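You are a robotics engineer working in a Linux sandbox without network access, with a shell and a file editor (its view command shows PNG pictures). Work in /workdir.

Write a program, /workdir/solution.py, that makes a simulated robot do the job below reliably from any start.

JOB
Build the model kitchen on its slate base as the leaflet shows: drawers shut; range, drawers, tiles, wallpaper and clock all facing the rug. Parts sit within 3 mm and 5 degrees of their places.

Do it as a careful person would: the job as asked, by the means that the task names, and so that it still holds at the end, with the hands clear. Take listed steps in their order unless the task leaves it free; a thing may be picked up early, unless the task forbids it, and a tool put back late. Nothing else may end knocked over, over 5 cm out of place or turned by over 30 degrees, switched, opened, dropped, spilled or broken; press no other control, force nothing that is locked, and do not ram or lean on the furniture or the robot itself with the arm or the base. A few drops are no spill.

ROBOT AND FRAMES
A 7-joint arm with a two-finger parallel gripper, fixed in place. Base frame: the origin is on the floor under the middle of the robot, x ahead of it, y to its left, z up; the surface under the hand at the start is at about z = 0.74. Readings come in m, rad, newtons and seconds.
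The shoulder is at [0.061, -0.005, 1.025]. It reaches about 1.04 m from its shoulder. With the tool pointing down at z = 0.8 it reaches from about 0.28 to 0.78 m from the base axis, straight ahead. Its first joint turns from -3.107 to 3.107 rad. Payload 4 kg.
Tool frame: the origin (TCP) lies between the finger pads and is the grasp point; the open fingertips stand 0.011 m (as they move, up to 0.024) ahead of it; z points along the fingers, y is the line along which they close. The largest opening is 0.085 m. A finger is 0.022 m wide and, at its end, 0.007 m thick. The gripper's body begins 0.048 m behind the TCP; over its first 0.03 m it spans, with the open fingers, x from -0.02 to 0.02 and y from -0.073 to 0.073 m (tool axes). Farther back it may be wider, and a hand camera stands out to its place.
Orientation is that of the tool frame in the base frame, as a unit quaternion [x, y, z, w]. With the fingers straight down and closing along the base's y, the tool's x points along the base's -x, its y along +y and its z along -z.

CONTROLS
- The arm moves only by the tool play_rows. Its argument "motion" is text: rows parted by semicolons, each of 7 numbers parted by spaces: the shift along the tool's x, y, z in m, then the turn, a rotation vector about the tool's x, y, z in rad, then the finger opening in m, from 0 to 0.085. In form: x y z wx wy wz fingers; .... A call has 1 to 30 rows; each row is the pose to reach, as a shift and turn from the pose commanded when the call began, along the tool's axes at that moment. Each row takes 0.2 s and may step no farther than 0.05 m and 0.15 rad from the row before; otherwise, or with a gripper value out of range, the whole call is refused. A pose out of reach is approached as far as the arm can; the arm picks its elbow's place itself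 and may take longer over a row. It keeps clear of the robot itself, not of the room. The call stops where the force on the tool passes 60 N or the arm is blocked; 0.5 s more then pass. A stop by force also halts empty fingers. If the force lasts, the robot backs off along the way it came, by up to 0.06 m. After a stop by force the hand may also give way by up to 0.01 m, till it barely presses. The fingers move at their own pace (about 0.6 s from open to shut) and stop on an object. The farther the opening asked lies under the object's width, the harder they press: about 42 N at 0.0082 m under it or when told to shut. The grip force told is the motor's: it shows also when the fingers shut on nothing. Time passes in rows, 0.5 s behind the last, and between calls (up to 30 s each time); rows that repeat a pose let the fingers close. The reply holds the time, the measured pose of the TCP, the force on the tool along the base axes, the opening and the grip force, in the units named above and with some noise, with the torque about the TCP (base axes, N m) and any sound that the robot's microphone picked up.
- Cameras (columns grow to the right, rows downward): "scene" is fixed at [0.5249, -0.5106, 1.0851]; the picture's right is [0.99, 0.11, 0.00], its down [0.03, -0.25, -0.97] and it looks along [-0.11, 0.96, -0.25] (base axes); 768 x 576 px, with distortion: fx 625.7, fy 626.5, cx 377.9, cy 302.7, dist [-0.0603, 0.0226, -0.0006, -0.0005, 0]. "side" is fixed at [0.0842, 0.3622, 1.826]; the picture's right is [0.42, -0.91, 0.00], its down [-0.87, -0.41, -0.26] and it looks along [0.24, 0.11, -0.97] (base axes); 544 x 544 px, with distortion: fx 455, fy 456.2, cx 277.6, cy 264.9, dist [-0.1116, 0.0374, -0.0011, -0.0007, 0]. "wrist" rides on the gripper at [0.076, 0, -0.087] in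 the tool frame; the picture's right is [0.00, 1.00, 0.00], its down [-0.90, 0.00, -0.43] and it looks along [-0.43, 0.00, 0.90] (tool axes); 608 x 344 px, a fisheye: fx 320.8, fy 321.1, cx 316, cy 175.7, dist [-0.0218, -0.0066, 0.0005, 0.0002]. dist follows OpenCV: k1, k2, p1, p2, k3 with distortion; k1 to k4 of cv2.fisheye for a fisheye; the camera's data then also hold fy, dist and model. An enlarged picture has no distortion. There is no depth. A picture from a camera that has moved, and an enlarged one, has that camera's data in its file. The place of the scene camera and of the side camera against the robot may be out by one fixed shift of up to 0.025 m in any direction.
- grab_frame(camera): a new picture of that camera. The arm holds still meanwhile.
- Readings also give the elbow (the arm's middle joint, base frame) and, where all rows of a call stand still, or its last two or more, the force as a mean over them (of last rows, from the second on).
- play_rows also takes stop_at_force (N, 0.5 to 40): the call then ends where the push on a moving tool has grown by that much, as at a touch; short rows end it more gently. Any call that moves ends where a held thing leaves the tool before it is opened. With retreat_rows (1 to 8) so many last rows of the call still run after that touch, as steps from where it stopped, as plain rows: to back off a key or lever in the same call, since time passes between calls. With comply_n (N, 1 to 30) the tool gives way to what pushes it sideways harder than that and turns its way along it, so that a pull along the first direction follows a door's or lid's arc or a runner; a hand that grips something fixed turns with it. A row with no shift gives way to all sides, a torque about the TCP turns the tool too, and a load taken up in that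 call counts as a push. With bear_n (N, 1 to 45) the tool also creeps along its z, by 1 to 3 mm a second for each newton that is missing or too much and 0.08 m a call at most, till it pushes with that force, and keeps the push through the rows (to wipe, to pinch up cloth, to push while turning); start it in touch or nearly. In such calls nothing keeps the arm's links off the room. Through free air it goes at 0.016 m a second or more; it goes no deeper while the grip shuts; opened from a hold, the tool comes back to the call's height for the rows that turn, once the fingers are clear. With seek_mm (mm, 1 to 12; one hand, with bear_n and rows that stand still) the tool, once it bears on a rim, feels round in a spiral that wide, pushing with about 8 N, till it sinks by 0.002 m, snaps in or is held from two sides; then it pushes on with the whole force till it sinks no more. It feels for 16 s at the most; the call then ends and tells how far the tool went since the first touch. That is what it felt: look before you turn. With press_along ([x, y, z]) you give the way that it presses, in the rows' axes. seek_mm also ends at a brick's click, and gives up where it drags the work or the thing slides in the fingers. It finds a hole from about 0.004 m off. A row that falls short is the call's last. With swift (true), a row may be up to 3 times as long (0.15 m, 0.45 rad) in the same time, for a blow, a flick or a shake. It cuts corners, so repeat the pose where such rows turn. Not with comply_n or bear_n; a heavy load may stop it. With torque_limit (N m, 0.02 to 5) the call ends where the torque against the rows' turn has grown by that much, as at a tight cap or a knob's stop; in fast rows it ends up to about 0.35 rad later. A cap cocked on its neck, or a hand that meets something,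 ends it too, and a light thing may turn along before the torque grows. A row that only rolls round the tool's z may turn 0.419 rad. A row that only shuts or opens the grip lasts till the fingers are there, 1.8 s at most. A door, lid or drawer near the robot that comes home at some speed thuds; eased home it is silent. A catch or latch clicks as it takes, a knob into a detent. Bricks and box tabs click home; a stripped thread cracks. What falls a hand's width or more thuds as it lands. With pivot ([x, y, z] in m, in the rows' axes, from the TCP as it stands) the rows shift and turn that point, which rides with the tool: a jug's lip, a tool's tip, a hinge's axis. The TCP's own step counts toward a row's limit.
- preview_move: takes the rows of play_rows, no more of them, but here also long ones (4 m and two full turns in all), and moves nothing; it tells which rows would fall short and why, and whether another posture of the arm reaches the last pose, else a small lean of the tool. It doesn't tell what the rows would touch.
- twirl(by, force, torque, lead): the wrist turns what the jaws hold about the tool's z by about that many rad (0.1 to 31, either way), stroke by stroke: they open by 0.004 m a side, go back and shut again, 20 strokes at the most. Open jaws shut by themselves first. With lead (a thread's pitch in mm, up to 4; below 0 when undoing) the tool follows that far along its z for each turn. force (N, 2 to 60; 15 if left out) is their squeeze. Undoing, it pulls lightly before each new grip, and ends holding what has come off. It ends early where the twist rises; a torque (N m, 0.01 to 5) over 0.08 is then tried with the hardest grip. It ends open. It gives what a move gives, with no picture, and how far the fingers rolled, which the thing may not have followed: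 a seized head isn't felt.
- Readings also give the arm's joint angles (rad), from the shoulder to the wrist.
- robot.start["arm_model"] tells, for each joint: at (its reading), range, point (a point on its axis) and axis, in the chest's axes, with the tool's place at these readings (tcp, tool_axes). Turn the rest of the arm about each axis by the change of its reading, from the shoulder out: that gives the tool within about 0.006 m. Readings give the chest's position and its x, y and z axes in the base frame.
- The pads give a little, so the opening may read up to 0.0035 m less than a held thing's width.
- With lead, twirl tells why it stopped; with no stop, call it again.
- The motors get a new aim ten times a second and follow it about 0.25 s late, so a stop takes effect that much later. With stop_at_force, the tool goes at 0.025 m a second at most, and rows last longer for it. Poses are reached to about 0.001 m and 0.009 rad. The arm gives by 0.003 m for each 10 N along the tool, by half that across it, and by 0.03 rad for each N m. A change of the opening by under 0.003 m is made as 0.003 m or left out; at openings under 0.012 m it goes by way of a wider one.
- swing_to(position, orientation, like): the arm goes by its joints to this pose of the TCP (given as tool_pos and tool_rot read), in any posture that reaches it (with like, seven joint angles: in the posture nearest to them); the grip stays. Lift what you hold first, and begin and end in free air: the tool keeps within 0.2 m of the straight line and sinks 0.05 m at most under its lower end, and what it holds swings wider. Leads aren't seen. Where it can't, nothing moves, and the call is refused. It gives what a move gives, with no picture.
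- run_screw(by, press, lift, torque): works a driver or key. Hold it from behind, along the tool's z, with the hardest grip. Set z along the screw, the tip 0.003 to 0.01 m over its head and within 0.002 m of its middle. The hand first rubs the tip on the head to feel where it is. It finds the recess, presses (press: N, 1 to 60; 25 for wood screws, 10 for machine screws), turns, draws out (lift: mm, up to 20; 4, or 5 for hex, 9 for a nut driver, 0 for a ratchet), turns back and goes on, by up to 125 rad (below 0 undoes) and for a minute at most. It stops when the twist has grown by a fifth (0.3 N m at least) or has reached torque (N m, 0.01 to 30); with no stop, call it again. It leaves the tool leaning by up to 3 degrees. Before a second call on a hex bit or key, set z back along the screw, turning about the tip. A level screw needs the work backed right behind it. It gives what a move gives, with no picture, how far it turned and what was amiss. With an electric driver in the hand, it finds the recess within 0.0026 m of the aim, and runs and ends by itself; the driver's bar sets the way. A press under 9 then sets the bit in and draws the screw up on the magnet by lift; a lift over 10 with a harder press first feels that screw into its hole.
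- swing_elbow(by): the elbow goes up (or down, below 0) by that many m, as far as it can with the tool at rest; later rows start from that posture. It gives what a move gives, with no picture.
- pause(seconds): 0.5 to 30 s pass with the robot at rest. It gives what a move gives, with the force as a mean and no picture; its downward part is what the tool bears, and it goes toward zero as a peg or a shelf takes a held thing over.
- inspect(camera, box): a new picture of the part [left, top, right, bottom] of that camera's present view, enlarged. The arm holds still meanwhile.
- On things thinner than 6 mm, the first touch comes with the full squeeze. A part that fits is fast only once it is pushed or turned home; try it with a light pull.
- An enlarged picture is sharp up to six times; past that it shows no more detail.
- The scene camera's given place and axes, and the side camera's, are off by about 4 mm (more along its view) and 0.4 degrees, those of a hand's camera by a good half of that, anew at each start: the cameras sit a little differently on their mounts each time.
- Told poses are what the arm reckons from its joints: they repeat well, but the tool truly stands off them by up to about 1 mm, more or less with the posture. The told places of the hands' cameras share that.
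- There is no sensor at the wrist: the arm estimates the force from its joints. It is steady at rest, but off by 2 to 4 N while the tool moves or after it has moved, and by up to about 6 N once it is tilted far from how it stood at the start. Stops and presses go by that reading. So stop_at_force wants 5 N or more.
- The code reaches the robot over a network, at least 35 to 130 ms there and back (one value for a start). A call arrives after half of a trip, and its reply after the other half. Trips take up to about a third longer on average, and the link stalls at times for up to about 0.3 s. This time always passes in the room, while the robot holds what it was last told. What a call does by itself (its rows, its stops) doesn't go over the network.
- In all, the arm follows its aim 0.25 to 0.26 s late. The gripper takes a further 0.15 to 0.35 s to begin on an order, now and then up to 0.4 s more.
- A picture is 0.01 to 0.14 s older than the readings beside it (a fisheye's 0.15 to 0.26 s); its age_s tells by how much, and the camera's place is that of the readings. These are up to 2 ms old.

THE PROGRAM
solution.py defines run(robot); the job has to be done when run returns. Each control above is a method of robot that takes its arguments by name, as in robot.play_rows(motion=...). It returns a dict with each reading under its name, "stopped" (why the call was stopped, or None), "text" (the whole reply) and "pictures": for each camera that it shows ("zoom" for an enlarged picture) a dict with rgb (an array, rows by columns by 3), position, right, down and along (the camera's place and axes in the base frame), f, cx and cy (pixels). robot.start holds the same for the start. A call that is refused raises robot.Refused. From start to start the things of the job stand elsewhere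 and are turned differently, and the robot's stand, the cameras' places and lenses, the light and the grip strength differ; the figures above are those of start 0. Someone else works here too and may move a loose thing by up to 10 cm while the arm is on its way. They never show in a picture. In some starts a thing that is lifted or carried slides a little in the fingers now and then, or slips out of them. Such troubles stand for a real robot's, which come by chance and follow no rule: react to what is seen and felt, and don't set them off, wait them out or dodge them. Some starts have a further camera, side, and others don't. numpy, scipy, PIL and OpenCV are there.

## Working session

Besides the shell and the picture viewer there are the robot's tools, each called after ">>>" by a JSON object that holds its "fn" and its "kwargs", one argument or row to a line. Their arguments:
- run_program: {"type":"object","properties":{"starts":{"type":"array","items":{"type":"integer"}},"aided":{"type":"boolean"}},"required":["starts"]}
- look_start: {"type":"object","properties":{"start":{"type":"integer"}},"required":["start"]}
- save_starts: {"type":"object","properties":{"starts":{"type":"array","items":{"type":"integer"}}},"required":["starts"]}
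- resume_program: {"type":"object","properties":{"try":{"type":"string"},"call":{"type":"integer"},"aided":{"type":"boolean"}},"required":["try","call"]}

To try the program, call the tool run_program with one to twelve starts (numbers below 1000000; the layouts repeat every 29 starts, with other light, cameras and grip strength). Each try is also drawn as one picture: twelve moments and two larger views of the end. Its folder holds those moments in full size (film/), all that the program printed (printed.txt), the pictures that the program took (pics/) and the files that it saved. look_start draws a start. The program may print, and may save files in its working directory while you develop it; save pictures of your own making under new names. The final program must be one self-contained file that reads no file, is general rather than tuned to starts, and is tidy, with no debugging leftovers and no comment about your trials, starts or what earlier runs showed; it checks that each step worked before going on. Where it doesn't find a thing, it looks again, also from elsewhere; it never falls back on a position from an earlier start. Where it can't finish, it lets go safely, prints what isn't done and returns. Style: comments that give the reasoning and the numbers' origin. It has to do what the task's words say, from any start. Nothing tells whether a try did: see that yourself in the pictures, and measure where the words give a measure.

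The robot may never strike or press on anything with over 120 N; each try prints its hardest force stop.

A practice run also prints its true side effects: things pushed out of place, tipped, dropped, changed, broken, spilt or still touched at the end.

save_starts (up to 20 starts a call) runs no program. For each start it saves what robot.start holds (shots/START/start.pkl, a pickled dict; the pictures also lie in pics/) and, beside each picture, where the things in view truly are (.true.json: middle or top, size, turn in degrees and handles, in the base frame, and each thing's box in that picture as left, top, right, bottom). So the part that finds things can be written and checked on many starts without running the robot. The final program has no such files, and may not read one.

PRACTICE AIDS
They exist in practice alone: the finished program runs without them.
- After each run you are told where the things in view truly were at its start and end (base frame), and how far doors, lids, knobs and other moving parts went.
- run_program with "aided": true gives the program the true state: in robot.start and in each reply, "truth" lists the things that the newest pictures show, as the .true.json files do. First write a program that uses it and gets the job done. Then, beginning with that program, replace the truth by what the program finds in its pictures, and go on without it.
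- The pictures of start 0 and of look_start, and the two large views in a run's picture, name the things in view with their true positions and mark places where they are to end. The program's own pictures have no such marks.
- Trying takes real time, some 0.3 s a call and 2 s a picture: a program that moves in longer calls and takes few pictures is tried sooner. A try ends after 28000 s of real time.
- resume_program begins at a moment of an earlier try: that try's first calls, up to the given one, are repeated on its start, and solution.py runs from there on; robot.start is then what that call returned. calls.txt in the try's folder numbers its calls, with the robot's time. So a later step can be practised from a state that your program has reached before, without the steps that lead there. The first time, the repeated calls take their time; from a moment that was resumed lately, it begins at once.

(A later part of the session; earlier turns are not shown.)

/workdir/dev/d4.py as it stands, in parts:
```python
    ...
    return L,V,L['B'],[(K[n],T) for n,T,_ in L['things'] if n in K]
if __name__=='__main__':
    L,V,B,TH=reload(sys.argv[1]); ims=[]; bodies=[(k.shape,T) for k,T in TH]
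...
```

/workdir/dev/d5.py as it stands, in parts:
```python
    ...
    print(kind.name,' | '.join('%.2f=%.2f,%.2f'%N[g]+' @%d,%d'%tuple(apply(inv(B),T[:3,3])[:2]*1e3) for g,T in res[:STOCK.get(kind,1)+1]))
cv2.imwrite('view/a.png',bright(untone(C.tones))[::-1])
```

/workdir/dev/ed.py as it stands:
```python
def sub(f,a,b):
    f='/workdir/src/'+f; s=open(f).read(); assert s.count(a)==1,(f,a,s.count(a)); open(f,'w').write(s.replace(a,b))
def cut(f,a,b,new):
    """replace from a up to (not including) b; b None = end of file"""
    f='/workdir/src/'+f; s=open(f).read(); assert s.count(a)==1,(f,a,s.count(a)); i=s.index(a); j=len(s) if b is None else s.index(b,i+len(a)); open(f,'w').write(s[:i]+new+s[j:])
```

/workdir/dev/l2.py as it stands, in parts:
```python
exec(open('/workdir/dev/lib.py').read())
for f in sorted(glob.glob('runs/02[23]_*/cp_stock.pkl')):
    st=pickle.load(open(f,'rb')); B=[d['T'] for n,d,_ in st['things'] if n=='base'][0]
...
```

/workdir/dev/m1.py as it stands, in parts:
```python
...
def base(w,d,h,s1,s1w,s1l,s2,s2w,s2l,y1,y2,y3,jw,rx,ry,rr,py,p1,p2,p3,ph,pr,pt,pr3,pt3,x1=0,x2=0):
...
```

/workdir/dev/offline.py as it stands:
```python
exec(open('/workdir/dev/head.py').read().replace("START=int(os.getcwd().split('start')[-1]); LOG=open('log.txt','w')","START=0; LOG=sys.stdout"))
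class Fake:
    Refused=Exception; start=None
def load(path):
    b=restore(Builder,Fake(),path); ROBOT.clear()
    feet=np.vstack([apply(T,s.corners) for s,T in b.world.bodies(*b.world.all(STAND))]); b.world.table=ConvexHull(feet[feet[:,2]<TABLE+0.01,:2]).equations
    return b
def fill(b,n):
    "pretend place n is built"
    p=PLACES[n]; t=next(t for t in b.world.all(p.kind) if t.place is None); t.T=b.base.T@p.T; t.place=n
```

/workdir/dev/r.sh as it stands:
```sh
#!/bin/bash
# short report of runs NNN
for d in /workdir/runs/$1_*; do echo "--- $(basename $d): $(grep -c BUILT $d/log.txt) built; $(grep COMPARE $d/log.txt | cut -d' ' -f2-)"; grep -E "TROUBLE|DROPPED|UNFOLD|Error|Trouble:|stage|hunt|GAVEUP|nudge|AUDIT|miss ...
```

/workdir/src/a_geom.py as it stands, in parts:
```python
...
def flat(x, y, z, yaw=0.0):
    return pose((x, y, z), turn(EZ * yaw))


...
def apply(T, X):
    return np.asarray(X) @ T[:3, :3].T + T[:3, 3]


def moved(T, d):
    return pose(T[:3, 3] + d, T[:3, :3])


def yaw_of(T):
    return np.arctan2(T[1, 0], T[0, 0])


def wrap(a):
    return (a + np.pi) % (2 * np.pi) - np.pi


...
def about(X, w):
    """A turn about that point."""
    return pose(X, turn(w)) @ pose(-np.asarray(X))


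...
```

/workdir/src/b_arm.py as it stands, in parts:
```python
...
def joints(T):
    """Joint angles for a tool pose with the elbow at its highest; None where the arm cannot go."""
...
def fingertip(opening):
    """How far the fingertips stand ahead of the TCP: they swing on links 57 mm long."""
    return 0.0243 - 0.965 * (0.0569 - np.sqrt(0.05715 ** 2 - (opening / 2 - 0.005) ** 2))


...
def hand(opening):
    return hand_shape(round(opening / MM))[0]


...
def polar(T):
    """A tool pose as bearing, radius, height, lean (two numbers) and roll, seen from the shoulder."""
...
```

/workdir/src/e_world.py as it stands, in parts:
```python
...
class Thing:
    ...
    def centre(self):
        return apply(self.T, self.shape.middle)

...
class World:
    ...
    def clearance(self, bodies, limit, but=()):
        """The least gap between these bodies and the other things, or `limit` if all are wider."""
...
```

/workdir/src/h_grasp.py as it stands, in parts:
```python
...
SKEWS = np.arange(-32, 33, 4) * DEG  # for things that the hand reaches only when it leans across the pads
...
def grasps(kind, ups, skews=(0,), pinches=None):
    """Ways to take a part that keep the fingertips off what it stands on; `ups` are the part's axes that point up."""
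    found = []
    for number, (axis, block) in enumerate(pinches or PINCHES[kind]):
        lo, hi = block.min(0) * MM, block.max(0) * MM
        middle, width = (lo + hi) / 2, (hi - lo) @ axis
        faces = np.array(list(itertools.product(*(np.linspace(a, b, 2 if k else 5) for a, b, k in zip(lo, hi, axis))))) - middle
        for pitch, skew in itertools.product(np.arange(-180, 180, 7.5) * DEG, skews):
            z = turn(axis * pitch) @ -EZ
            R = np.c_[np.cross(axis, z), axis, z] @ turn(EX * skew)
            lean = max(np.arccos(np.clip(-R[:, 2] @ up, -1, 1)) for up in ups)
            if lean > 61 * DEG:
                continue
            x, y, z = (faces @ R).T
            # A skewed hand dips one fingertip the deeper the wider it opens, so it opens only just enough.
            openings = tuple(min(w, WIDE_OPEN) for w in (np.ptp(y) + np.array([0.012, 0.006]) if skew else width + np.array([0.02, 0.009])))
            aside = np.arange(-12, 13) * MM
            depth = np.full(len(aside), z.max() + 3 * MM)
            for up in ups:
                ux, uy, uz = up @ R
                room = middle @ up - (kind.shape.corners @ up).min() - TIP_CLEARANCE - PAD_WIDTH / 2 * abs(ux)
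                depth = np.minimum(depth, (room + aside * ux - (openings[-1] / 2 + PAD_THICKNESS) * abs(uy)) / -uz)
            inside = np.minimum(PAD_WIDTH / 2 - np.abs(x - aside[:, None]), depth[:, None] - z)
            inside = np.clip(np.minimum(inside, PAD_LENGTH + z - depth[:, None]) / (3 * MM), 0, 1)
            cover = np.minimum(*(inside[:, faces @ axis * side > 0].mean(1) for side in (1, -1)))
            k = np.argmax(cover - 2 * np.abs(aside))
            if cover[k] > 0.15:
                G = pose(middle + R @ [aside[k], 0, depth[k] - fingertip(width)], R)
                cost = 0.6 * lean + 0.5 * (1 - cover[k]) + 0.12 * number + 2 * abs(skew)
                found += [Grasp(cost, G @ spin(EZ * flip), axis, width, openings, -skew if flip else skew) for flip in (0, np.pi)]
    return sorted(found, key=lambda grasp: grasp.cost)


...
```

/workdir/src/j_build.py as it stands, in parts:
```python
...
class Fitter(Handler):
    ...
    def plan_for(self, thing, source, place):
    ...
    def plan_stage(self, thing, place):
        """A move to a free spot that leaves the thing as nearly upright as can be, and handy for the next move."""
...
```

>>> {"fn": "run_program", "kwargs": {
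  "starts": [5,9,13,27,7,19]
}}

```text
start 5: the program ran to its end; ended at 304 s after 203 calls; force stops 0; side effects: none; picture: runs/041_start5/film.png
truly, at the start (base frame, m): model range middle [0.433, 0.762, 0.778], turned -32.0 degrees; model hotplate lid middle [0.075, 0.517, 0.746], turned 118.0 degrees; model hotplate lid middle [0.173, 0.36, 0.746], turned 86.0 degrees; model scone board middle [0.63, 0.273, 0.749], turned -39.0 degrees; model unit carcass middle [0.283, 0.289, 0.776], turned -71.0 degrees; model worktop middle [0.098, 0.6, 0.744], turned -163.0 degrees; model drawer middle [0.557, 0.235, 0.749], turned -174.0 degrees; model drawer middle [0.657, 0.191, 0.749], turned 146.0 degrees; model drawer middle [0.357, 0.211, 0.749], turned 43.0 degrees; model unit carcass middle [0.192, 0.455, 0.776], turned -171.0 degrees; model worktop middle [0.247, 0.568, 0.744], turned 106.0 degrees; model drawer middle [0.476, 0.132, 0.749], turned -27.0 degrees; model drawer middle [0.642, 0.088, 0.749], turned -126.0 degrees; model drawer middle [0.717, 0.143, 0.749], turned -47.0 degrees; model tile panel middle [0.329, 0.622, 0.81], turned -47.0 degrees; model wallpaper wall middle [0.362, 0.653, 0.843], turned -47.0 degrees
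truly, at the end (base frame, m): model range middle [0.433, 0.762, 0.778], turned -32.0 degrees; model hotplate lid middle [0.075, 0.517, 0.746], turned 118.0 degrees; model hotplate lid middle [0.173, 0.36, 0.746], turned 86.0 degrees; model scone board middle [0.63, 0.273, 0.749], turned -39.0 degrees; model unit carcass middle [0.283, 0.289, 0.776], turned -71.0 degrees; model worktop middle [0.098, 0.6, 0.744], turned -163.0 degrees; model drawer middle [0.557, 0.235, 0.749], turned -174.0 degrees; model drawer middle [0.657, 0.191, 0.749], turned 146.0 degrees; model drawer middle [0.357, 0.211, 0.749], turned 43.0 degrees; model unit carcass middle [0.192, 0.455, 0.776], turned -171.0 degrees; model worktop middle [0.247, 0.568, 0.744], turned 106.0 degrees; model drawer middle [0.476, 0.132, 0.749], turned -27.0 degrees; model drawer middle [0.642, 0.088, 0.749], turned -126.0 degrees; model drawer middle [0.717, 0.143, 0.749], turned -47.0 degrees; model tile panel middle [0.329, 0.622, 0.81], turned -47.0 degrees; model wallpaper wall middle [0.362, 0.653, 0.843], turned -47.0 degrees

start 9: the program ran to its end; ended at 398 s after 256 calls; force stops 0; side effects: none; picture: runs/041_start9/film.png
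truly, at the start (base frame, m): model range middle [0.362, 0.8, 0.778], turned 171.0 degrees; model hotplate lid middle [0.229, 0.595, 0.746], turned -142.0 degrees; model hotplate lid middle [-0.086, 0.627, 0.746], turned 175.0 degrees; model scone board middle [0.524, 0.291, 0.749], turned 138.0 degrees; model unit carcass middle [0.127, 0.635, 0.776], turned -42.0 degrees; model worktop middle [0.068, 0.728, 0.744], turned -41.0 degrees; model drawer middle [0.505, 0.211, 0.749], turned 142.0 degrees; model drawer middle [0.404, 0.215, 0.749], turned 34.0 degrees; model drawer middle [0.559, 0.406, 0.749], turned 86.0 degrees; model unit carcass middle [0.164, 0.428, 0.776], turned -32.0 degrees; model worktop middle [0.099, 0.502, 0.744], turned -5.0 degrees; model drawer middle [0.222, 0.345, 0.749], turned -119.0 degrees; model drawer middle [0.559, 0.128, 0.749], turned 34.0 degrees; model drawer middle [0.743, 0.328, 0.749], turned 62.0 degrees; model tile panel middle [0.241, 0.717, 0.81], turned -43.0 degrees; model wallpaper wall middle [0.272, 0.749, 0.843], turned -43.0 degrees
truly, at the end (base frame, m): model range middle [0.362, 0.8, 0.778], turned 171.0 degrees; model hotplate lid middle [0.229, 0.595, 0.746], turned -142.0 degrees; model hotplate lid middle [-0.086, 0.627, 0.746], turned 175.0 degrees; model scone board middle [0.524, 0.291, 0.749], turned 138.0 degrees; model unit carcass middle [0.047, 0.584, 0.776], turned -42.0 degrees; model worktop middle [0.068, 0.728, 0.744], turned -41.0 degrees; model drawer middle [0.505, 0.211, 0.749], turned 142.0 degrees; model drawer middle [0.404, 0.215, 0.749], turned 34.0 degrees; model drawer middle [0.559, 0.406, 0.749], turned 86.0 degrees; model unit carcass middle [0.164, 0.428, 0.776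], turned -32.0 degrees; model worktop middle [0.099, 0.502, 0.744], turned -5.0 degrees; model drawer middle [0.222, 0.345, 0.749], turned -119.0 degrees; model drawer middle [0.559, 0.128, 0.749], turned 34.0 degrees; model drawer middle [0.743, 0.328, 0.749], turned 62.0 degrees; model tile panel middle [0.241, 0.717, 0.81], turned -43.0 degrees; model wallpaper wall middle [0.272, 0.749, 0.843], turned -43.0 degrees

start 13: the program ran to its end; ended at 244 s after 159 calls; force stops 0; side effects: none; picture: runs/041_start13/film.png
truly, at the start (base frame, m): model range middle [0.173, 0.613, 0.778], turned -41.0 degrees; model hotplate lid middle [0.129, 0.744, 0.746], turned -80.0 degrees; model hotplate lid middle [0.155, 0.506, 0.746], turned -175.0 degrees; model scone board middle [0.52, 0.305, 0.749], turned 140.0 degrees; model unit carcass middle [0.039, 0.658, 0.776], turned -35.0 degrees; model worktop middle [0.065, 0.519, 0.744], turned -137.0 degrees; model drawer middle [0.399, 0.186, 0.749], turned 64.0 degrees; model drawer middle [0.321, 0.248, 0.749], turned 46.0 degrees; model drawer middle [0.512, 0.206, 0.749], turned -39.0 degrees; model unit carcass middle [0.387, 0.776, 0.776], turned -44.0 degrees; model worktop middle [0.218, 0.356, 0.744], turned 147.0 degrees; model drawer middle [0.529, 0.085, 0.749], turned 36.0 degrees; model drawer middle [0.645, 0.162, 0.749], turned 50.0 degrees; model drawer middle [0.602, 0.277, 0.749], turned 50.0 degrees; model tile panel middle [0.261, 0.683, 0.81], turned -42.0 degrees; model wallpaper wall middle [0.291, 0.716, 0.843], turned -42.0 degrees
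truly, at the end (base frame, m): model range middle [0.173, 0.613, 0.778], turned -41.0 degrees; model hotplate lid middle [0.129, 0.744, 0.746], turned -80.0 degrees; model hotplate lid middle [0.155, 0.506, 0.746], turned -175.0 degrees; model scone board middle [0.52, 0.305, 0.749], turned 140.0 degrees; model unit carcass middle [0.039, 0.658, 0.776], turned -35.0 degrees; model worktop middle [0.065, 0.519, 0.744], turned -137.0 degrees; model drawer middle [0.399, 0.186, 0.749], turned 64.0 degrees; model drawer middle [0.321, 0.248, 0.749], turned 46.0 degrees; model drawer middle [0.512, 0.206, 0.749], turned -39.0 degrees; model unit carcass middle [0.387, 0.776, 0.776], turned -44.0 degrees; model worktop middle [0.218, 0.356, 0.744], turned 147.0 degrees; model drawer middle [0.529, 0.085, 0.749], turned 36.0 degrees; model drawer middle [0.645, 0.162, 0.749], turned 50.0 degrees; model drawer middle [0.602, 0.277, 0.749], turned 50.0 degrees; model tile panel middle [0.261, 0.683, 0.81], turned -42.0 degrees; model wallpaper wall middle [0.291, 0.716, 0.843], turned -42.0 degrees

start 27: the program ran to its end; ended at 432 s after 270 calls; force stops 0; side effects: none; picture: runs/041_start27/film.png
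truly, at the start (base frame, m): model range middle [0.58, 0.384, 0.778], turned -102.0 degrees; model hotplate lid middle [0.425, 0.56, 0.746], turned -165.0 degrees; model hotplate lid middle [0.398, 0.375, 0.746], turned 150.0 degrees; model scone board middle [0.688, -0.062, 0.749], turned -97.0 degrees; model unit carcass middle [0.399, 0.463, 0.776], turned 103.0 degrees; model worktop middle [0.478, 0.355, 0.744], turned 43.0 degrees; model drawer middle [0.429, -0.061, 0.749], turned -147.0 degrees; model drawer middle [0.605, -0.14, 0.749], turned 95.0 degrees; model drawer middle [0.617, -0.061, 0.749], turned -33.0 degrees; model unit carcass middle [0.833, 0.342, 0.776], turned 116.0 degrees; model worktop middle [0.384, 0.212, 0.744], turned 5.0 degrees; model drawer middle [0.53, -0.253, 0.749], turned -7.0 degrees; model drawer middle [0.409, 0.033, 0.749], turned -165.0 degrees; model drawer middle [0.479, -0.148, 0.749], turned 38.0 degrees; model tile panel middle [0.671, 0.385, 0.81], turned -90.0 degrees; model wallpaper wall middle [0.716, 0.385, 0.843], turned -90.0 degrees
truly, at the end (base frame, m): model range middle [0.58, 0.384, 0.778], turned -102.0 degrees; model hotplate lid middle [0.425, 0.56, 0.746], turned -165.0 degrees; model hotplate lid middle [0.398, 0.375, 0.746], turned 150.0 degrees; model scone board middle [0.688, -0.062, 0.749], turned -97.0 degrees; model unit carcass middle [0.399, 0.463, 0.776], turned 103.0 degrees; model worktop middle [0.478, 0.355, 0.744], turned 43.0 degrees; model drawer middle [0.429, -0.061, 0.749], turned -147.0 degrees; model drawer middle [0.605, -0.14, 0.749], turned 95.0 degrees; model drawer middle [0.617, -0.061, 0.749], turned -33.0 degrees; model unit carcass middle [0.833, 0.342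, 0.776], turned 116.0 degrees; model worktop middle [0.384, 0.212, 0.744], turned 5.0 degrees; model drawer middle [0.53, -0.253, 0.749], turned -7.0 degrees; model drawer middle [0.409, 0.033, 0.749], turned -165.0 degrees; model drawer middle [0.479, -0.148, 0.749], turned 38.0 degrees; model tile panel middle [0.671, 0.385, 0.81], turned -90.0 degrees; model wallpaper wall middle [0.716, 0.385, 0.843], turned -90.0 degrees

start 7: the program ran to its end; ended at 218 s after 144 calls; force stops 0; side effects: none; picture: runs/041_start7/film.png
truly, at the start (base frame, m): model range middle [0.149, 0.62, 0.778], turned -44.0 degrees; model hotplate lid middle [0.044, 0.577, 0.746], turned 139.0 degrees; model hotplate lid middle [0.316, 0.754, 0.746], turned 165.0 degrees; model scone board middle [0.56, 0.307, 0.749], turned -9.0 degrees; model unit carcass middle [0.121, 0.518, 0.776], turned 173.0 degrees; model worktop middle [0.045, 0.46, 0.744], turned 175.0 degrees; model drawer middle [0.434, 0.14, 0.749], turned 10.0 degrees; model drawer middle [0.468, 0.066, 0.749], turned -130.0 degrees; model drawer middle [0.469, 0.296, 0.749], turned 43.0 degrees; model unit carcass middle [0.113, 0.38, 0.776], turned -47.0 degrees; model worktop middle [-0.036, 0.533, 0.744], turned -151.0 degrees; model drawer middle [0.197, 0.304, 0.749], turned -168.0 degrees; model drawer middle [0.328, 0.174, 0.749], turned 147.0 degrees; model drawer middle [0.668, 0.244, 0.749], turned 74.0 degrees; model tile panel middle [0.179, 0.688, 0.81], turned -41.0 degrees; model wallpaper wall middle [0.209, 0.722, 0.843], turned -41.0 degrees
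truly, at the end (base frame, m): model range middle [0.149, 0.62, 0.778], turned -44.0 degrees; model hotplate lid middle [0.044, 0.577, 0.746], turned 139.0 degrees; model hotplate lid middle [0.316, 0.754, 0.746], turned 165.0 degrees; model scone board middle [0.56, 0.307, 0.749], turned -9.0 degrees; model unit carcass middle [0.121, 0.518, 0.776], turned 173.0 degrees; model worktop middle [0.045, 0.46, 0.744], turned 175.0 degrees; model drawer middle [0.434, 0.14, 0.749], turned 10.0 degrees; model drawer middle [0.468, 0.066, 0.749], turned -130.0 degrees; model drawer middle [0.469, 0.296, 0.749], turned 43.0 degrees; model unit carcass middle [0.113, 0.38, 0.776], turned -47.0 degrees; model worktop middle [-0.036, 0.533, 0.744], turned -151.0 degrees; model drawer middle [0.197, 0.304, 0.749], turned -168.0 degrees; model drawer middle [0.328, 0.174, 0.749], turned 147.0 degrees; model drawer middle [0.668, 0.244, 0.749], turned 74.0 degrees; model tile panel middle [0.179, 0.688, 0.81], turned -41.0 degrees; model wallpaper wall middle [0.209, 0.722, 0.843], turned -41.0 degrees

start 19: the program ran to its end; ended at 589 s after 378 calls; force stops 0; side effects: none; picture: runs/041_start19/film.png
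truly, at the start (base frame, m): model range middle [0.072, 0.557, 0.778], turned 101.0 degrees; model hotplate lid middle [0.3, 0.737, 0.746], turned -32.0 degrees; model hotplate lid middle [0.09, 0.754, 0.746], turned 1.0 degrees; model scone board middle [0.472, 0.29, 0.749], turned 110.0 degrees; model unit carcass middle [0.002, 0.673, 0.776], turned 124.0 degrees; model worktop middle [-0.084, 0.613, 0.744], turned -116.0 degrees; model drawer middle [0.511, 0.139, 0.749], turned -18.0 degrees; model drawer middle [0.529, 0.36, 0.749], turned -64.0 degrees; model drawer middle [0.603, 0.303, 0.749], turned -75.0 degrees; model unit carcass middle [0.047, 0.432, 0.776], turned 48.0 degrees; model worktop middle [0.133, 0.36, 0.744], turned -147.0 degrees; model drawer middle [0.432, 0.068, 0.749], turned 64.0 degrees; model drawer middle [0.29, 0.217, 0.749], turned 50.0 degrees; model drawer middle [0.537, 0.242, 0.749], turned -45.0 degrees; model tile panel middle [0.198, 0.653, 0.81], turned -47.0 degrees; model wallpaper wall middle [0.231, 0.683, 0.843], turned -47.0 degrees
truly, at the end (base frame, m): model range middle [0.072, 0.557, 0.778], turned 101.0 degrees; model hotplate lid middle [0.3, 0.737, 0.746], turned -32.0 degrees; model hotplate lid middle [0.09, 0.754, 0.746], turned 1.0 degrees; model scone board middle [0.472, 0.29, 0.749], turned 110.0 degrees; model unit carcass middle [0.002, 0.673, 0.776], turned 124.0 degrees; model worktop middle [-0.084, 0.613, 0.744], turned -116.0 degrees; model drawer middle [0.511, 0.139, 0.749], turned -18.0 degrees; model drawer middle [0.529, 0.36, 0.749], turned -64.0 degrees; model drawer middle [0.603, 0.303, 0.749], turned -75.0 degrees; model unit carcass middle [0.047, 0.432, 0.776], turned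 48.0 degrees; model worktop middle [0.133, 0.36, 0.744], turned -147.0 degrees; model drawer middle [0.432, 0.068, 0.749], turned 64.0 degrees; model drawer middle [0.29, 0.217, 0.749], turned 50.0 degrees; model drawer middle [0.537, 0.242, 0.749], turned -45.0 degrees; model tile panel middle [0.198, 0.653, 0.81], turned -47.0 degrees; model wallpaper wall middle [0.231, 0.683, 0.843], turned -47.0 degrees
```

```bash
cd /workdir; dev/r.sh 041; tail -qn1 runs/041_*/log.txt
```

```text
--- 041_start13: 0 built; COMPARE ['carc 0.5mm 180deg']
--- 041_start19: 0 built; COMPARE ['rang 2.5mm -0deg']
--- 041_start27: 0 built; COMPARE []
--- 041_start5: 0 built; COMPARE ['rang 2.5mm -0deg']
--- 041_start7: 0 built; COMPARE []
--- 041_start9: 0 built; COMPARE []
[244] CHECKPOINT stock 159
[589] CHECKPOINT stock 378
[432] CHECKPOINT stock 270
[303] CHECKPOINT stock 203
[218] CHECKPOINT stock 144
[398] CHECKPOINT stock 256
```

```bash
cd /workdir; cat > dev/t1.py <<'EOF'
exec(open('/workdir/dev/offline.py').read())
pats=sys.argv[1:]
for f in sorted(sum((glob.glob(f'runs/{p}/cp_stock.pkl') for p in pats),[])):
    b=load(f[5:]); out=[]; t0=time.time()
    for n,p in enumerate(PLACES):
        if p.kind in IN_RACK: fill(b,n); continue
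        loose=[t for t in b.world.all(p.kind) if t.place is None]; plans=[b.plan_for(t,t.T,p) for t in loose]
        k=np.argmin([q.cost if q else 9+polar(t.T)[1] for q,t in zip(plans,loose)]); t=loose[k]
        if not plans[k]:
            q=b.plan_stage(t,p); out.append(f"{n}{p.kind.name[:4]}:"+('stage' if q else 'NONE'+str(np.round(apply(inv(b.base.T),t.centre)[:2]/MM))))
        t.T=b.base.T@p.T; t.place=n
    print(f[5:-13],out,round(time.time()-t0),flush=True)
EOF
cat > dev/top.py <<'EOF'
exec(open('/workdir/dev/offline.py').read())
def topview(b,title,extra=()):
    im=np.full((420,640,3),255,np.uint8); Bi=inv(b.base.T)
    def px(X): Y=apply(Bi,X); return np.c_[320+Y[...,0].ravel()*600+30,260-Y[...,1].ravel()*600].astype(np.int32)
    for r in (0.7,0.78,0.86):
        a=np.linspace(-3,3,200); cv2.polylines(im,[px(np.c_[SHOULDER[0]+r*np.cos(a),r*np.sin(a),0*a])],False,(200,200,255))
    for t in b.world.things:
        if t.kind is STAND: continue
        h=cv2.convexHull(px(apply(t.T,t.shape.corners))); cv2.polylines(im,[h],True,(0,0,0) if t.kind in STOCK else (255,0,0))
        cv2.putText(im,t.kind.name[:3],tuple(int(v) for v in px(t.centre[None])[0]+[-10,3]),0,0.35,(0,120,0))
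    for sh,T in extra: cv2.polylines(im,[cv2.convexHull(px(apply(T,sh.corners)))],True,(0,0,255))
    cv2.circle(im,tuple(int(v) for v in px(SHOULDER[None])[0]),5,(0,0,255)); cv2.putText(im,title,(5,15),0,0.5,(0,0,0)); return im
if __name__=='__main__':
    ims=[topview(load(p+'/cp_stock.pkl'),p) for p in sys.argv[1:]]
    ims+=[ims[0]*0]*(len(ims)%2)
    cv2.imwrite('view/a.png',np.vstack([np.hstack(ims[i:i+2]) for i in range(0,len(ims),2)]))
EOF
(python3 dev/t1.py 041_start5 041_start9 041_start13 020_start12 > /tmp/a.txt 2>&1 &  python3 dev/t1.py 041_start27 041_start7 041_start19 022_start4 > /tmp/b.txt 2>&1; wait); cat /tmp/a.txt /tmp/b.txt; python3 dev/top.py 041_start5 041_start9 041_start13 041_start27 020_start12 022_start4
```

```text
020_start12 ['7draw:NONE[394. 229.]', '15mant:NONE[-220.  289.]'] 10
041_start13 ['1carc:NONE[-245.  282.]'] 12
041_start5 ['10rang:NONE[-253.  306.]'] 10
041_start9 ['10rang:NONE[-229.  281.]'] 13
022_start4 ['1carc:NONE[-242.  252.]', '7draw:stage'] 11
041_start19 [] 10
041_start27 ['1carc:NONE[-212.  293.]'] 11
[218]   REPLY stops so far 1
041_start7 [] 8
```

View /workdir/view/a.png

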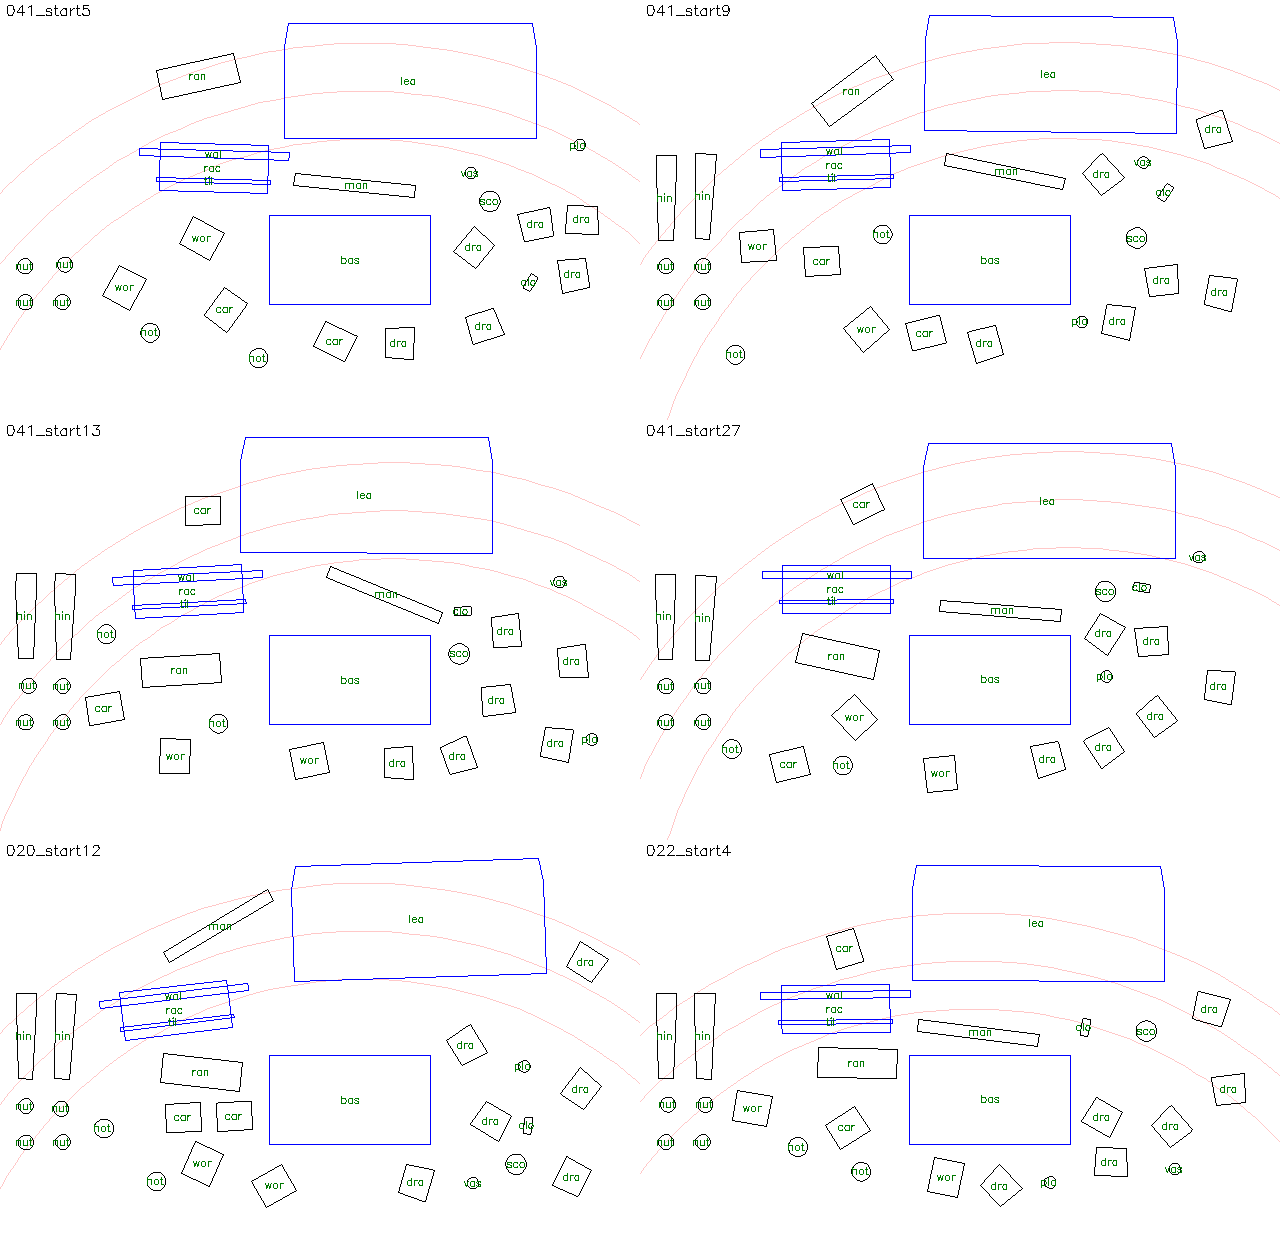

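```bash
cd /workdir; cat > dev/t2.py <<'EOF'
exec(open('/workdir/dev/offline.py').read())
import inspect as I
src=open('src/h_grasp.py').read().replace('np.arange(-180, 180, 7.5)','np.arange(-60, 60, 2.0)')
exec(src)
cases=[('041_start5',RANGE),('041_start9',RANGE),('041_start13',CARCASS),('041_start27',CARCASS),('022_start4',CARCASS),('020_start12',MANTEL),('020_start12',DRAWER)]
for p,k in cases[int(sys.argv[1])::2]:
    b=load(p+'/cp_stock.pkl'); t=max(b.world.all(k),key=lambda t:polar(t.T)[1]); print(p,k.name,'r',round(polar(t.T)[1],3),'yaw vs radial',round(wrap(yaw_of(t.T)-polar(t.T)[0])/DEG))
    opts=grasps(k,[EZ],SKEWS)
    for REACH in (0.722,0.731):
      for sk in (0,1):
        best=(-9,)
        for g in opts:
            if (g.skew!=0)!=sk: continue
            T=t.T@g.G
            if joints(T) is None or joints(moved(T,EZ*0.03)) is None: continue
            hands=[(hand(g.openings[-1]),moved(T,EZ*z)) for z in (0,0.03)]
            if min(gap(*h,*t.body,MM) for h in hands)<MM: continue
            room=b.world.clearance(hands,0.03,[t])
            if room>best[0]:
                who=min((gap(*hands[0],*o.body,0.05),o.kind.name) for o in b.world.things if o is not t)[1]
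                best=(room,round(g.skew/DEG),np.round(g.G[:3,2],2),g.axis,np.round(g.G[:3,3]/MM),who)
        print('  ',REACH,'skew' if sk else 'flat',round(best[0]/MM,1),*best[1:],flush=True)
EOF
python3 dev/t2.py 0 > /tmp/a.txt 2>&1 & python3 dev/t2.py 1 > /tmp/b.txt 2>&1; wait; cat /tmp/a.txt /tmp/b.txt
```

```text
041_start5 range r 0.85 yaw vs radial -96
   0.722 flat -9000.0
   0.722 skew -9000.0
   0.731 flat -9000.0
   0.731 skew -9000.0
041_start13 carcass r 0.842 yaw vs radial -111
   0.722 flat -15.1 0 [ 0.    0.44 -0.9 ] [1. 0. 0.] [ 0. -2. 60.] wallpaper wall
   0.722 skew -9.4 4 [-0.07  0.41 -0.91] [1. 0. 0.] [ 0. -1. 58.] wallpaper wall
   0.731 flat -9.0 0 [ 0.    0.41 -0.91] [1. 0. 0.] [ 0. -2. 60.] wallpaper wall
   0.731 skew -9.4 4 [-0.07  0.41 -0.91] [1. 0. 0.] [ 0. -1. 58.] wallpaper wall
022_start4 carcass r 0.828 yaw vs radial -178
   0.722 flat -13.2 0 [-0.37  0.   -0.93] [0. 1. 0.] [ 2.  0. 61.] wallpaper wall
   0.722 skew -14.7 4 [-0.37 -0.07 -0.92] [0. 1. 0.] [ 1.  0. 60.] wallpaper wall
   0.731 flat -10.0 0 [-0.34  0.   -0.94] [0. 1. 0.] [ 2.  0. 61.] wallpaper wall
   0.731 skew -11.8 -4 [-0.34  0.07 -0.94] [0. 1. 0.] [ 1. -0. 60.] wallpaper wall
020_start12 drawer r 0.818 yaw vs radial 84
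   0.722 flat 2.6 0 [ 0.   -0.41 -0.91] [1. 0. 0.] [  0. -21.  25.] leaflet
   0.722 skew 12.4 8 [ 0.14 -0.4  -0.9 ] [1. 0. 0.] [ -3. -22.  29.] leaflet
   0.731 flat 2.8 0 [ 0.   -0.37 -0.93] [1. 0. 0.] [  0. -22.  25.] leaflet
   0.731 skew 12.4 8 [ 0.14 -0.4  -0.9 ] [1. 0. 0.] [ -3. -22.  29.] leaflet
041_start9 range r 0.856 yaw vs radial 102
   0.722 flat -9000.0
   0.722 skew -9000.0
   0.731 flat -9000.0
   0.731 skew -9000.0
041_start27 carcass r 0.845 yaw vs radial 92
   0.722 flat -2.1 0 [ 0.   -0.44 -0.9 ] [1. 0. 0.] [ 0.  2. 60.] wallpaper wall
   0.722 skew 6.6 8 [ 0.14 -0.43 -0.89] [1. 0. 0.] [-0.  0. 56.] leaflet
   0.731 flat 2.9 0 [ 0.   -0.41 -0.91] [1. 0. 0.] [ 0.  2. 60.] wallpaper wall
   0.731 skew 8.0 8 [ 0.14 -0.4  -0.9 ] [1. 0. 0.] [-0.  0. 56.] leaflet
020_start12 mantel r 0.824 yaw vs radial 104
   0.722 flat -9000.0
   0.722 skew -3.2 -20 [-0.2  -0.34 -0.92] [0. 1. 0.] [-77.   8.  34.] wallpaper wall
   0.731 flat -9000.0
   0.731 skew -0.6 20 [ 0.13 -0.34 -0.93] [0. 1. 0.] [-2.  8. 33.] wallpaper wall
```

```bash
cd /workdir; cat > dev/t2.py <<'EOF'
exec(open('/workdir/dev/offline.py').read())
src=open('src/h_grasp.py').read().replace('np.arange(-180, 180, 7.5)','np.arange(-60, 61, 3.75)')
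exec(src)
PINCHES[RANGE]+=[(EY, box(x - 8, x + 8, -25.2, 25.5, 62, 70)) for x in (0,-50,50)]
PINCHES[CARCASS]+=[(EX, box(-29, 29, y-6, y+6, 56, 66)) for y in (-14,14)]+[(EY, box(x-6, x+6, -23.5, 23.5, 60, 68)) for x in (-20,20)]
cases=[('041_start5',RANGE),('041_start9',RANGE),('041_start13',CARCASS),('041_start27',CARCASS),('022_start4',CARCASS),('020_start12',MANTEL)]
REACH=0.727
for p,k in cases[int(sys.argv[1])::2]:
    b=load(p+'/cp_stock.pkl'); t=max(b.world.all(k),key=lambda t:polar(t.T)[1]); print(p,k.name)
    opts=[]
    for g in grasps(k,[EZ],SKEWS):
        T=t.T@g.G
        if joints(T) is None or joints(moved(T,EZ*0.03)) is None: continue
        hands=[(hand(g.openings[-1]),moved(T,EZ*z)) for z in (0,0.03)]
        if min(gap(*h,*t.body,MM) for h in hands)<MM: continue
        trio=[b.world.all(x)[0] for x in (RACK,TILES,WALL)]
        r=b.world.clearance(hands,0.03,[t]+trio)
        if r>2*MM: opts.append((g,hands,r))
    print('  options',len(opts)); R=trio[0].T
    def test(name,D,which):
        out=[]
        for sk in (0,1):
            best=(-0.099,None)
            for g,hands,r in opts:
                if (g.skew!=0)!=sk or r<best[0]: continue
                for o in trio: r=min(r,*(gap(*h,o.shape,(D if o in which else np.eye(4))@o.T,0.03) for h in hands))
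                if r>best[0]: best=(r,g)
            out.append(f"{best[0]/MM:.0f}"+(f"(sk{best[1].skew/DEG:.0f})" if best[1] and sk else ''))
        cl=b.world.clearance([(o.shape,D@o.T) for o in which],0.03,trio) if which else 0
        print('   ',name,*out,'room for it',round(cl/MM),flush=True)
    test('as is',np.eye(4),[])
    for s in (30,60,90,120): test(f'slide{s}',R@flat(-s*MM,0,0)@inv(R),trio[2:])
    for s in (20,40): test(f'pull{s}',R@flat(0,-s*MM,0)@inv(R),trio)
    for a in (10,20): test(f'yaw{a}',R@about(np.array([-0.06,0.02,0]),EZ*-a*DEG)@inv(R),trio)
EOF
python3 dev/t2.py 0 > /tmp/a.txt 2>&1 & python3 dev/t2.py 1 > /tmp/b.txt 2>&1; wait; cat /tmp/a.txt /tmp/b.txt | paste -sd' ' | sed 's/room for it/rm/g; s/  */ /g; s/ 0[24][012]_start/\n&/g'
```

```text
041_start5 range options 0 Traceback (most recent call last): File "/workdir/dev/t2.py", line 19, in <module> print(' options',len(opts)); R=trio[0].T ^^^^ NameError: name 'trio' is not defined
 041_start9 range options 0 Traceback (most recent call last): File "/workdir/dev/t2.py", line 19, in <module> print(' options',len(opts)); R=trio[0].T ^^^^ NameError: name 'trio' is not defined
```

```bash
cd /workdir; cat > /tmp/d.py <<'EOF'
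exec(open('/workdir/dev/t2.py').read().split("for p,k in cases")[0])
b=load('041_start5/cp_stock.pkl'); t=b.world.all(RANGE)[0]
from collections import Counter
c=Counter()
for g in grasps(RANGE,[EZ],SKEWS):
    T=t.T@g.G
    if joints(T) is None: c['reach']+=1; continue
    hands=[(hand(g.openings[-1]),moved(T,EZ*z)) for z in (0,0.03)]
    a=[gap(*h,*t.body,3*MM)/MM for h in hands]
    c[(round(g.skew/DEG),round(a[0]),round(a[1]))]+=1
print(c)
EOF
python3 /tmp/d.py
```

```text
Counter({'reach': 5774, (-28, -7, -7): 52, (28, -7, -7): 52, (-32, -11, -11): 49, (32, -11, -11): 49, (-28, -8, -7): 28, (28, -8, -7): 28, (-24, -5, -5): 24, (24, -5, -5): 24, (-32, -10, -10): 24, (32, -10, -10): 24, (-32, -11, -10): 21, (32, -11, -10): 21, (-28, -8, -6): 19, (28, -8, -6): 19, (-24, -4, -4): 18, (24, -4, -4): 17, (-24, -5, -4): 13, (24, -5, -4): 13, (-28, -8, -8): 9, (28, -8, -8): 9, (-32, -11, -9): 9, (32, -11, -9): 9, (-32, -11, -7): 8, (32, -11, -7): 8, (-24, -5, -3): 6, (24, -5, -3): 6, (-32, -11, -8): 6, (32, -11, -8): 6, (-32, -12, -9): 6, (32, -12, -9): 6, (-32, -12, -10): 6, (32, -12, -10): 6, (-28, -8, -5): 5, (28, -8, -5): 5, (-32, -5, -3): 4, (32, -5, -3): 4, (-32, -12, -7): 3, (32, -12, -7): 3, (-28, -7, -6): 3, (28, -7, -6): 3, (-24, -4, -3): 2, (24, -6, -3): 2, (-28, -9, -7): 2, (28, -9, -7): 2, (-28, -8, -4): 2, (28, -8, -4): 2, (-32, -10, -9): 2, (32, -10, -9): 2, (-32, -8, -8): 2, (32, -8, -8): 2, (-32, -7, -6): 2, (32, -7, -6): 2, (24, -7, -4): 1, (24, -4, -3): 1, (-24, -3, -3): 1, (-24, -3, -1): 1, (24, -8, -1): 1, (-28, -4, -4): 1, (28, -4, -4): 1, (-28, -4, -3): 1, (28, -4, -3): 1, (-28, -8, -3): 1, (28, -8, -3): 1, (-28, -3, -2): 1, (28, -3, -2): 1, (-32, -9, -9): 1, (32, -9, -9): 1, (-28, -3, -1): 1, (28, -3, -1): 1, (-28, -3, 1): 1, (28, -3, -3): 1, (-32, -5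, -2): 1, (32, -5, -2): 1})
```

```bash
cd /workdir; cat > /tmp/e1.py <<'EOF'
exec(open('/workdir/dev/ed.py').read())
cut('h_grasp.py','        faces = np.array(list(itertools.product','        for pitch, skew in','''        faces, flanks = (np.array(list(itertools.product(*(np.linspace(a, b, 2 if k else n) for a, b, k in zip(low, hi, axis))))) - middle
                         for low, n in ((lo, 5), (lo * [1, 1, 0], 25)))  # the flanks go on down to the part's foot
''')
cut('h_grasp.py','            x, y, z = (faces @ R).T\n','            aside = np.arange','''            x, _, z = (faces @ R).T
            _, y, along = (flanks @ R).T
            y = y[along < z.max() + 4 * MM]
            # A skewed hand dips one fingertip the deeper the wider it opens, so it opens only just enough.
            openings = tuple(min(w, WIDE_OPEN) for w in (np.ptp(y) + np.array([0.012, 0.006]) if skew else width + np.array([0.02, 0.009])))
''')
sub('h_grasp.py','R @ [aside[k], 0, depth[k] - fingertip(width)], R)','R @ [aside[k], (y.min() + y.max()) / 2, depth[k] - fingertip(width)], R)')
EOF
python3 /tmp/e1.py; python3 dev/t2.py 0 > /tmp/a.txt 2>&1 & python3 dev/t2.py 1 > /tmp/b.txt 2>&1; wait; cat /tmp/a.txt /tmp/b.txt | paste -sd' ' | sed 's/room for it/rm/g; s/  */ /g; s/ 0[24][012]_start/\n&/g'
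```

```text
041_start5 range options 294 as is -99 13(sk-24) rm 0 slide30 -99 13(sk-24) rm 24 slide60 -99 13(sk-24) rm 30 slide90 -99 13(sk-24) rm 30 slide120 -99 14(sk24) rm 30 pull20 -99 28(sk-24) rm 10 pull40 -99 30(sk24) rm 1 yaw10 -99 18(sk-24) rm 9 yaw20 -99 21(sk24) rm 14
 041_start13 carcass options 240 as is -17 3(sk-16) rm 0 slide30 -17 3(sk-16) rm 30 slide60 -17 3(sk-16) rm 2 slide90 -24 7(sk24) rm -7 slide120 -14 14(sk24) rm -5 pull20 -24 12(sk-20) rm 30 pull40 -27 19(sk-24) rm 25 yaw10 -22 12(sk-20) rm 30 yaw20 -29 17(sk24) rm 18
 022_start4 carcass options 487 as is -7 -7(sk-4) rm 0 slide30 -7 -7(sk-4) rm 30 slide60 -7 -4(sk20) rm 16 slide90 -11 7(sk20) rm -10 slide120 -2 17(sk12) rm -5 pull20 -6 4(sk12) rm 4 pull40 9 17(sk12) rm -16 yaw10 -8 7(sk20) rm 2 yaw20 4 19(sk12) rm -22
 041_start9 range options 350 as is -99 -7(sk-32) rm 0 slide30 -99 -9(sk-32) rm 30 slide60 -99 -5(sk-32) rm 14 slide90 -99 1(sk28) rm -8 slide120 -99 9(sk-28) rm -5 pull20 -99 -2(sk24) rm 30 pull40 -99 13(sk28) rm 22 yaw10 -99 2(sk28) rm 24 yaw20 -99 13(sk28) rm 10
 041_start27 carcass options 302 as is 8 11(sk4) rm 0 slide30 8 11(sk4) rm 30 slide60 12 11(sk4) rm 16 slide90 14 11(sk4) rm -5 slide120 17 22(sk-4) rm -5 pull20 17 19(sk-4) rm 12 pull40 17 28(sk-8) rm -6 yaw10 17 19(sk-4) rm 30 yaw20 17 24(sk-8) rm 11
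 020_start12 mantel options 195 as is -99 -3(sk-20) rm 0 slide30 -99 -3(sk20) rm 9 slide60 -99 12(sk-20) rm -5 slide90 -99 19(sk-16) rm -5 slide120 -99 23(sk16) rm -5 pull20 -99 7(sk-20) rm 8 pull40 -99 21(sk-16) rm -9 yaw10 -99 11(sk-16) rm 21 yaw20 -99 22(sk20) rm 2
```

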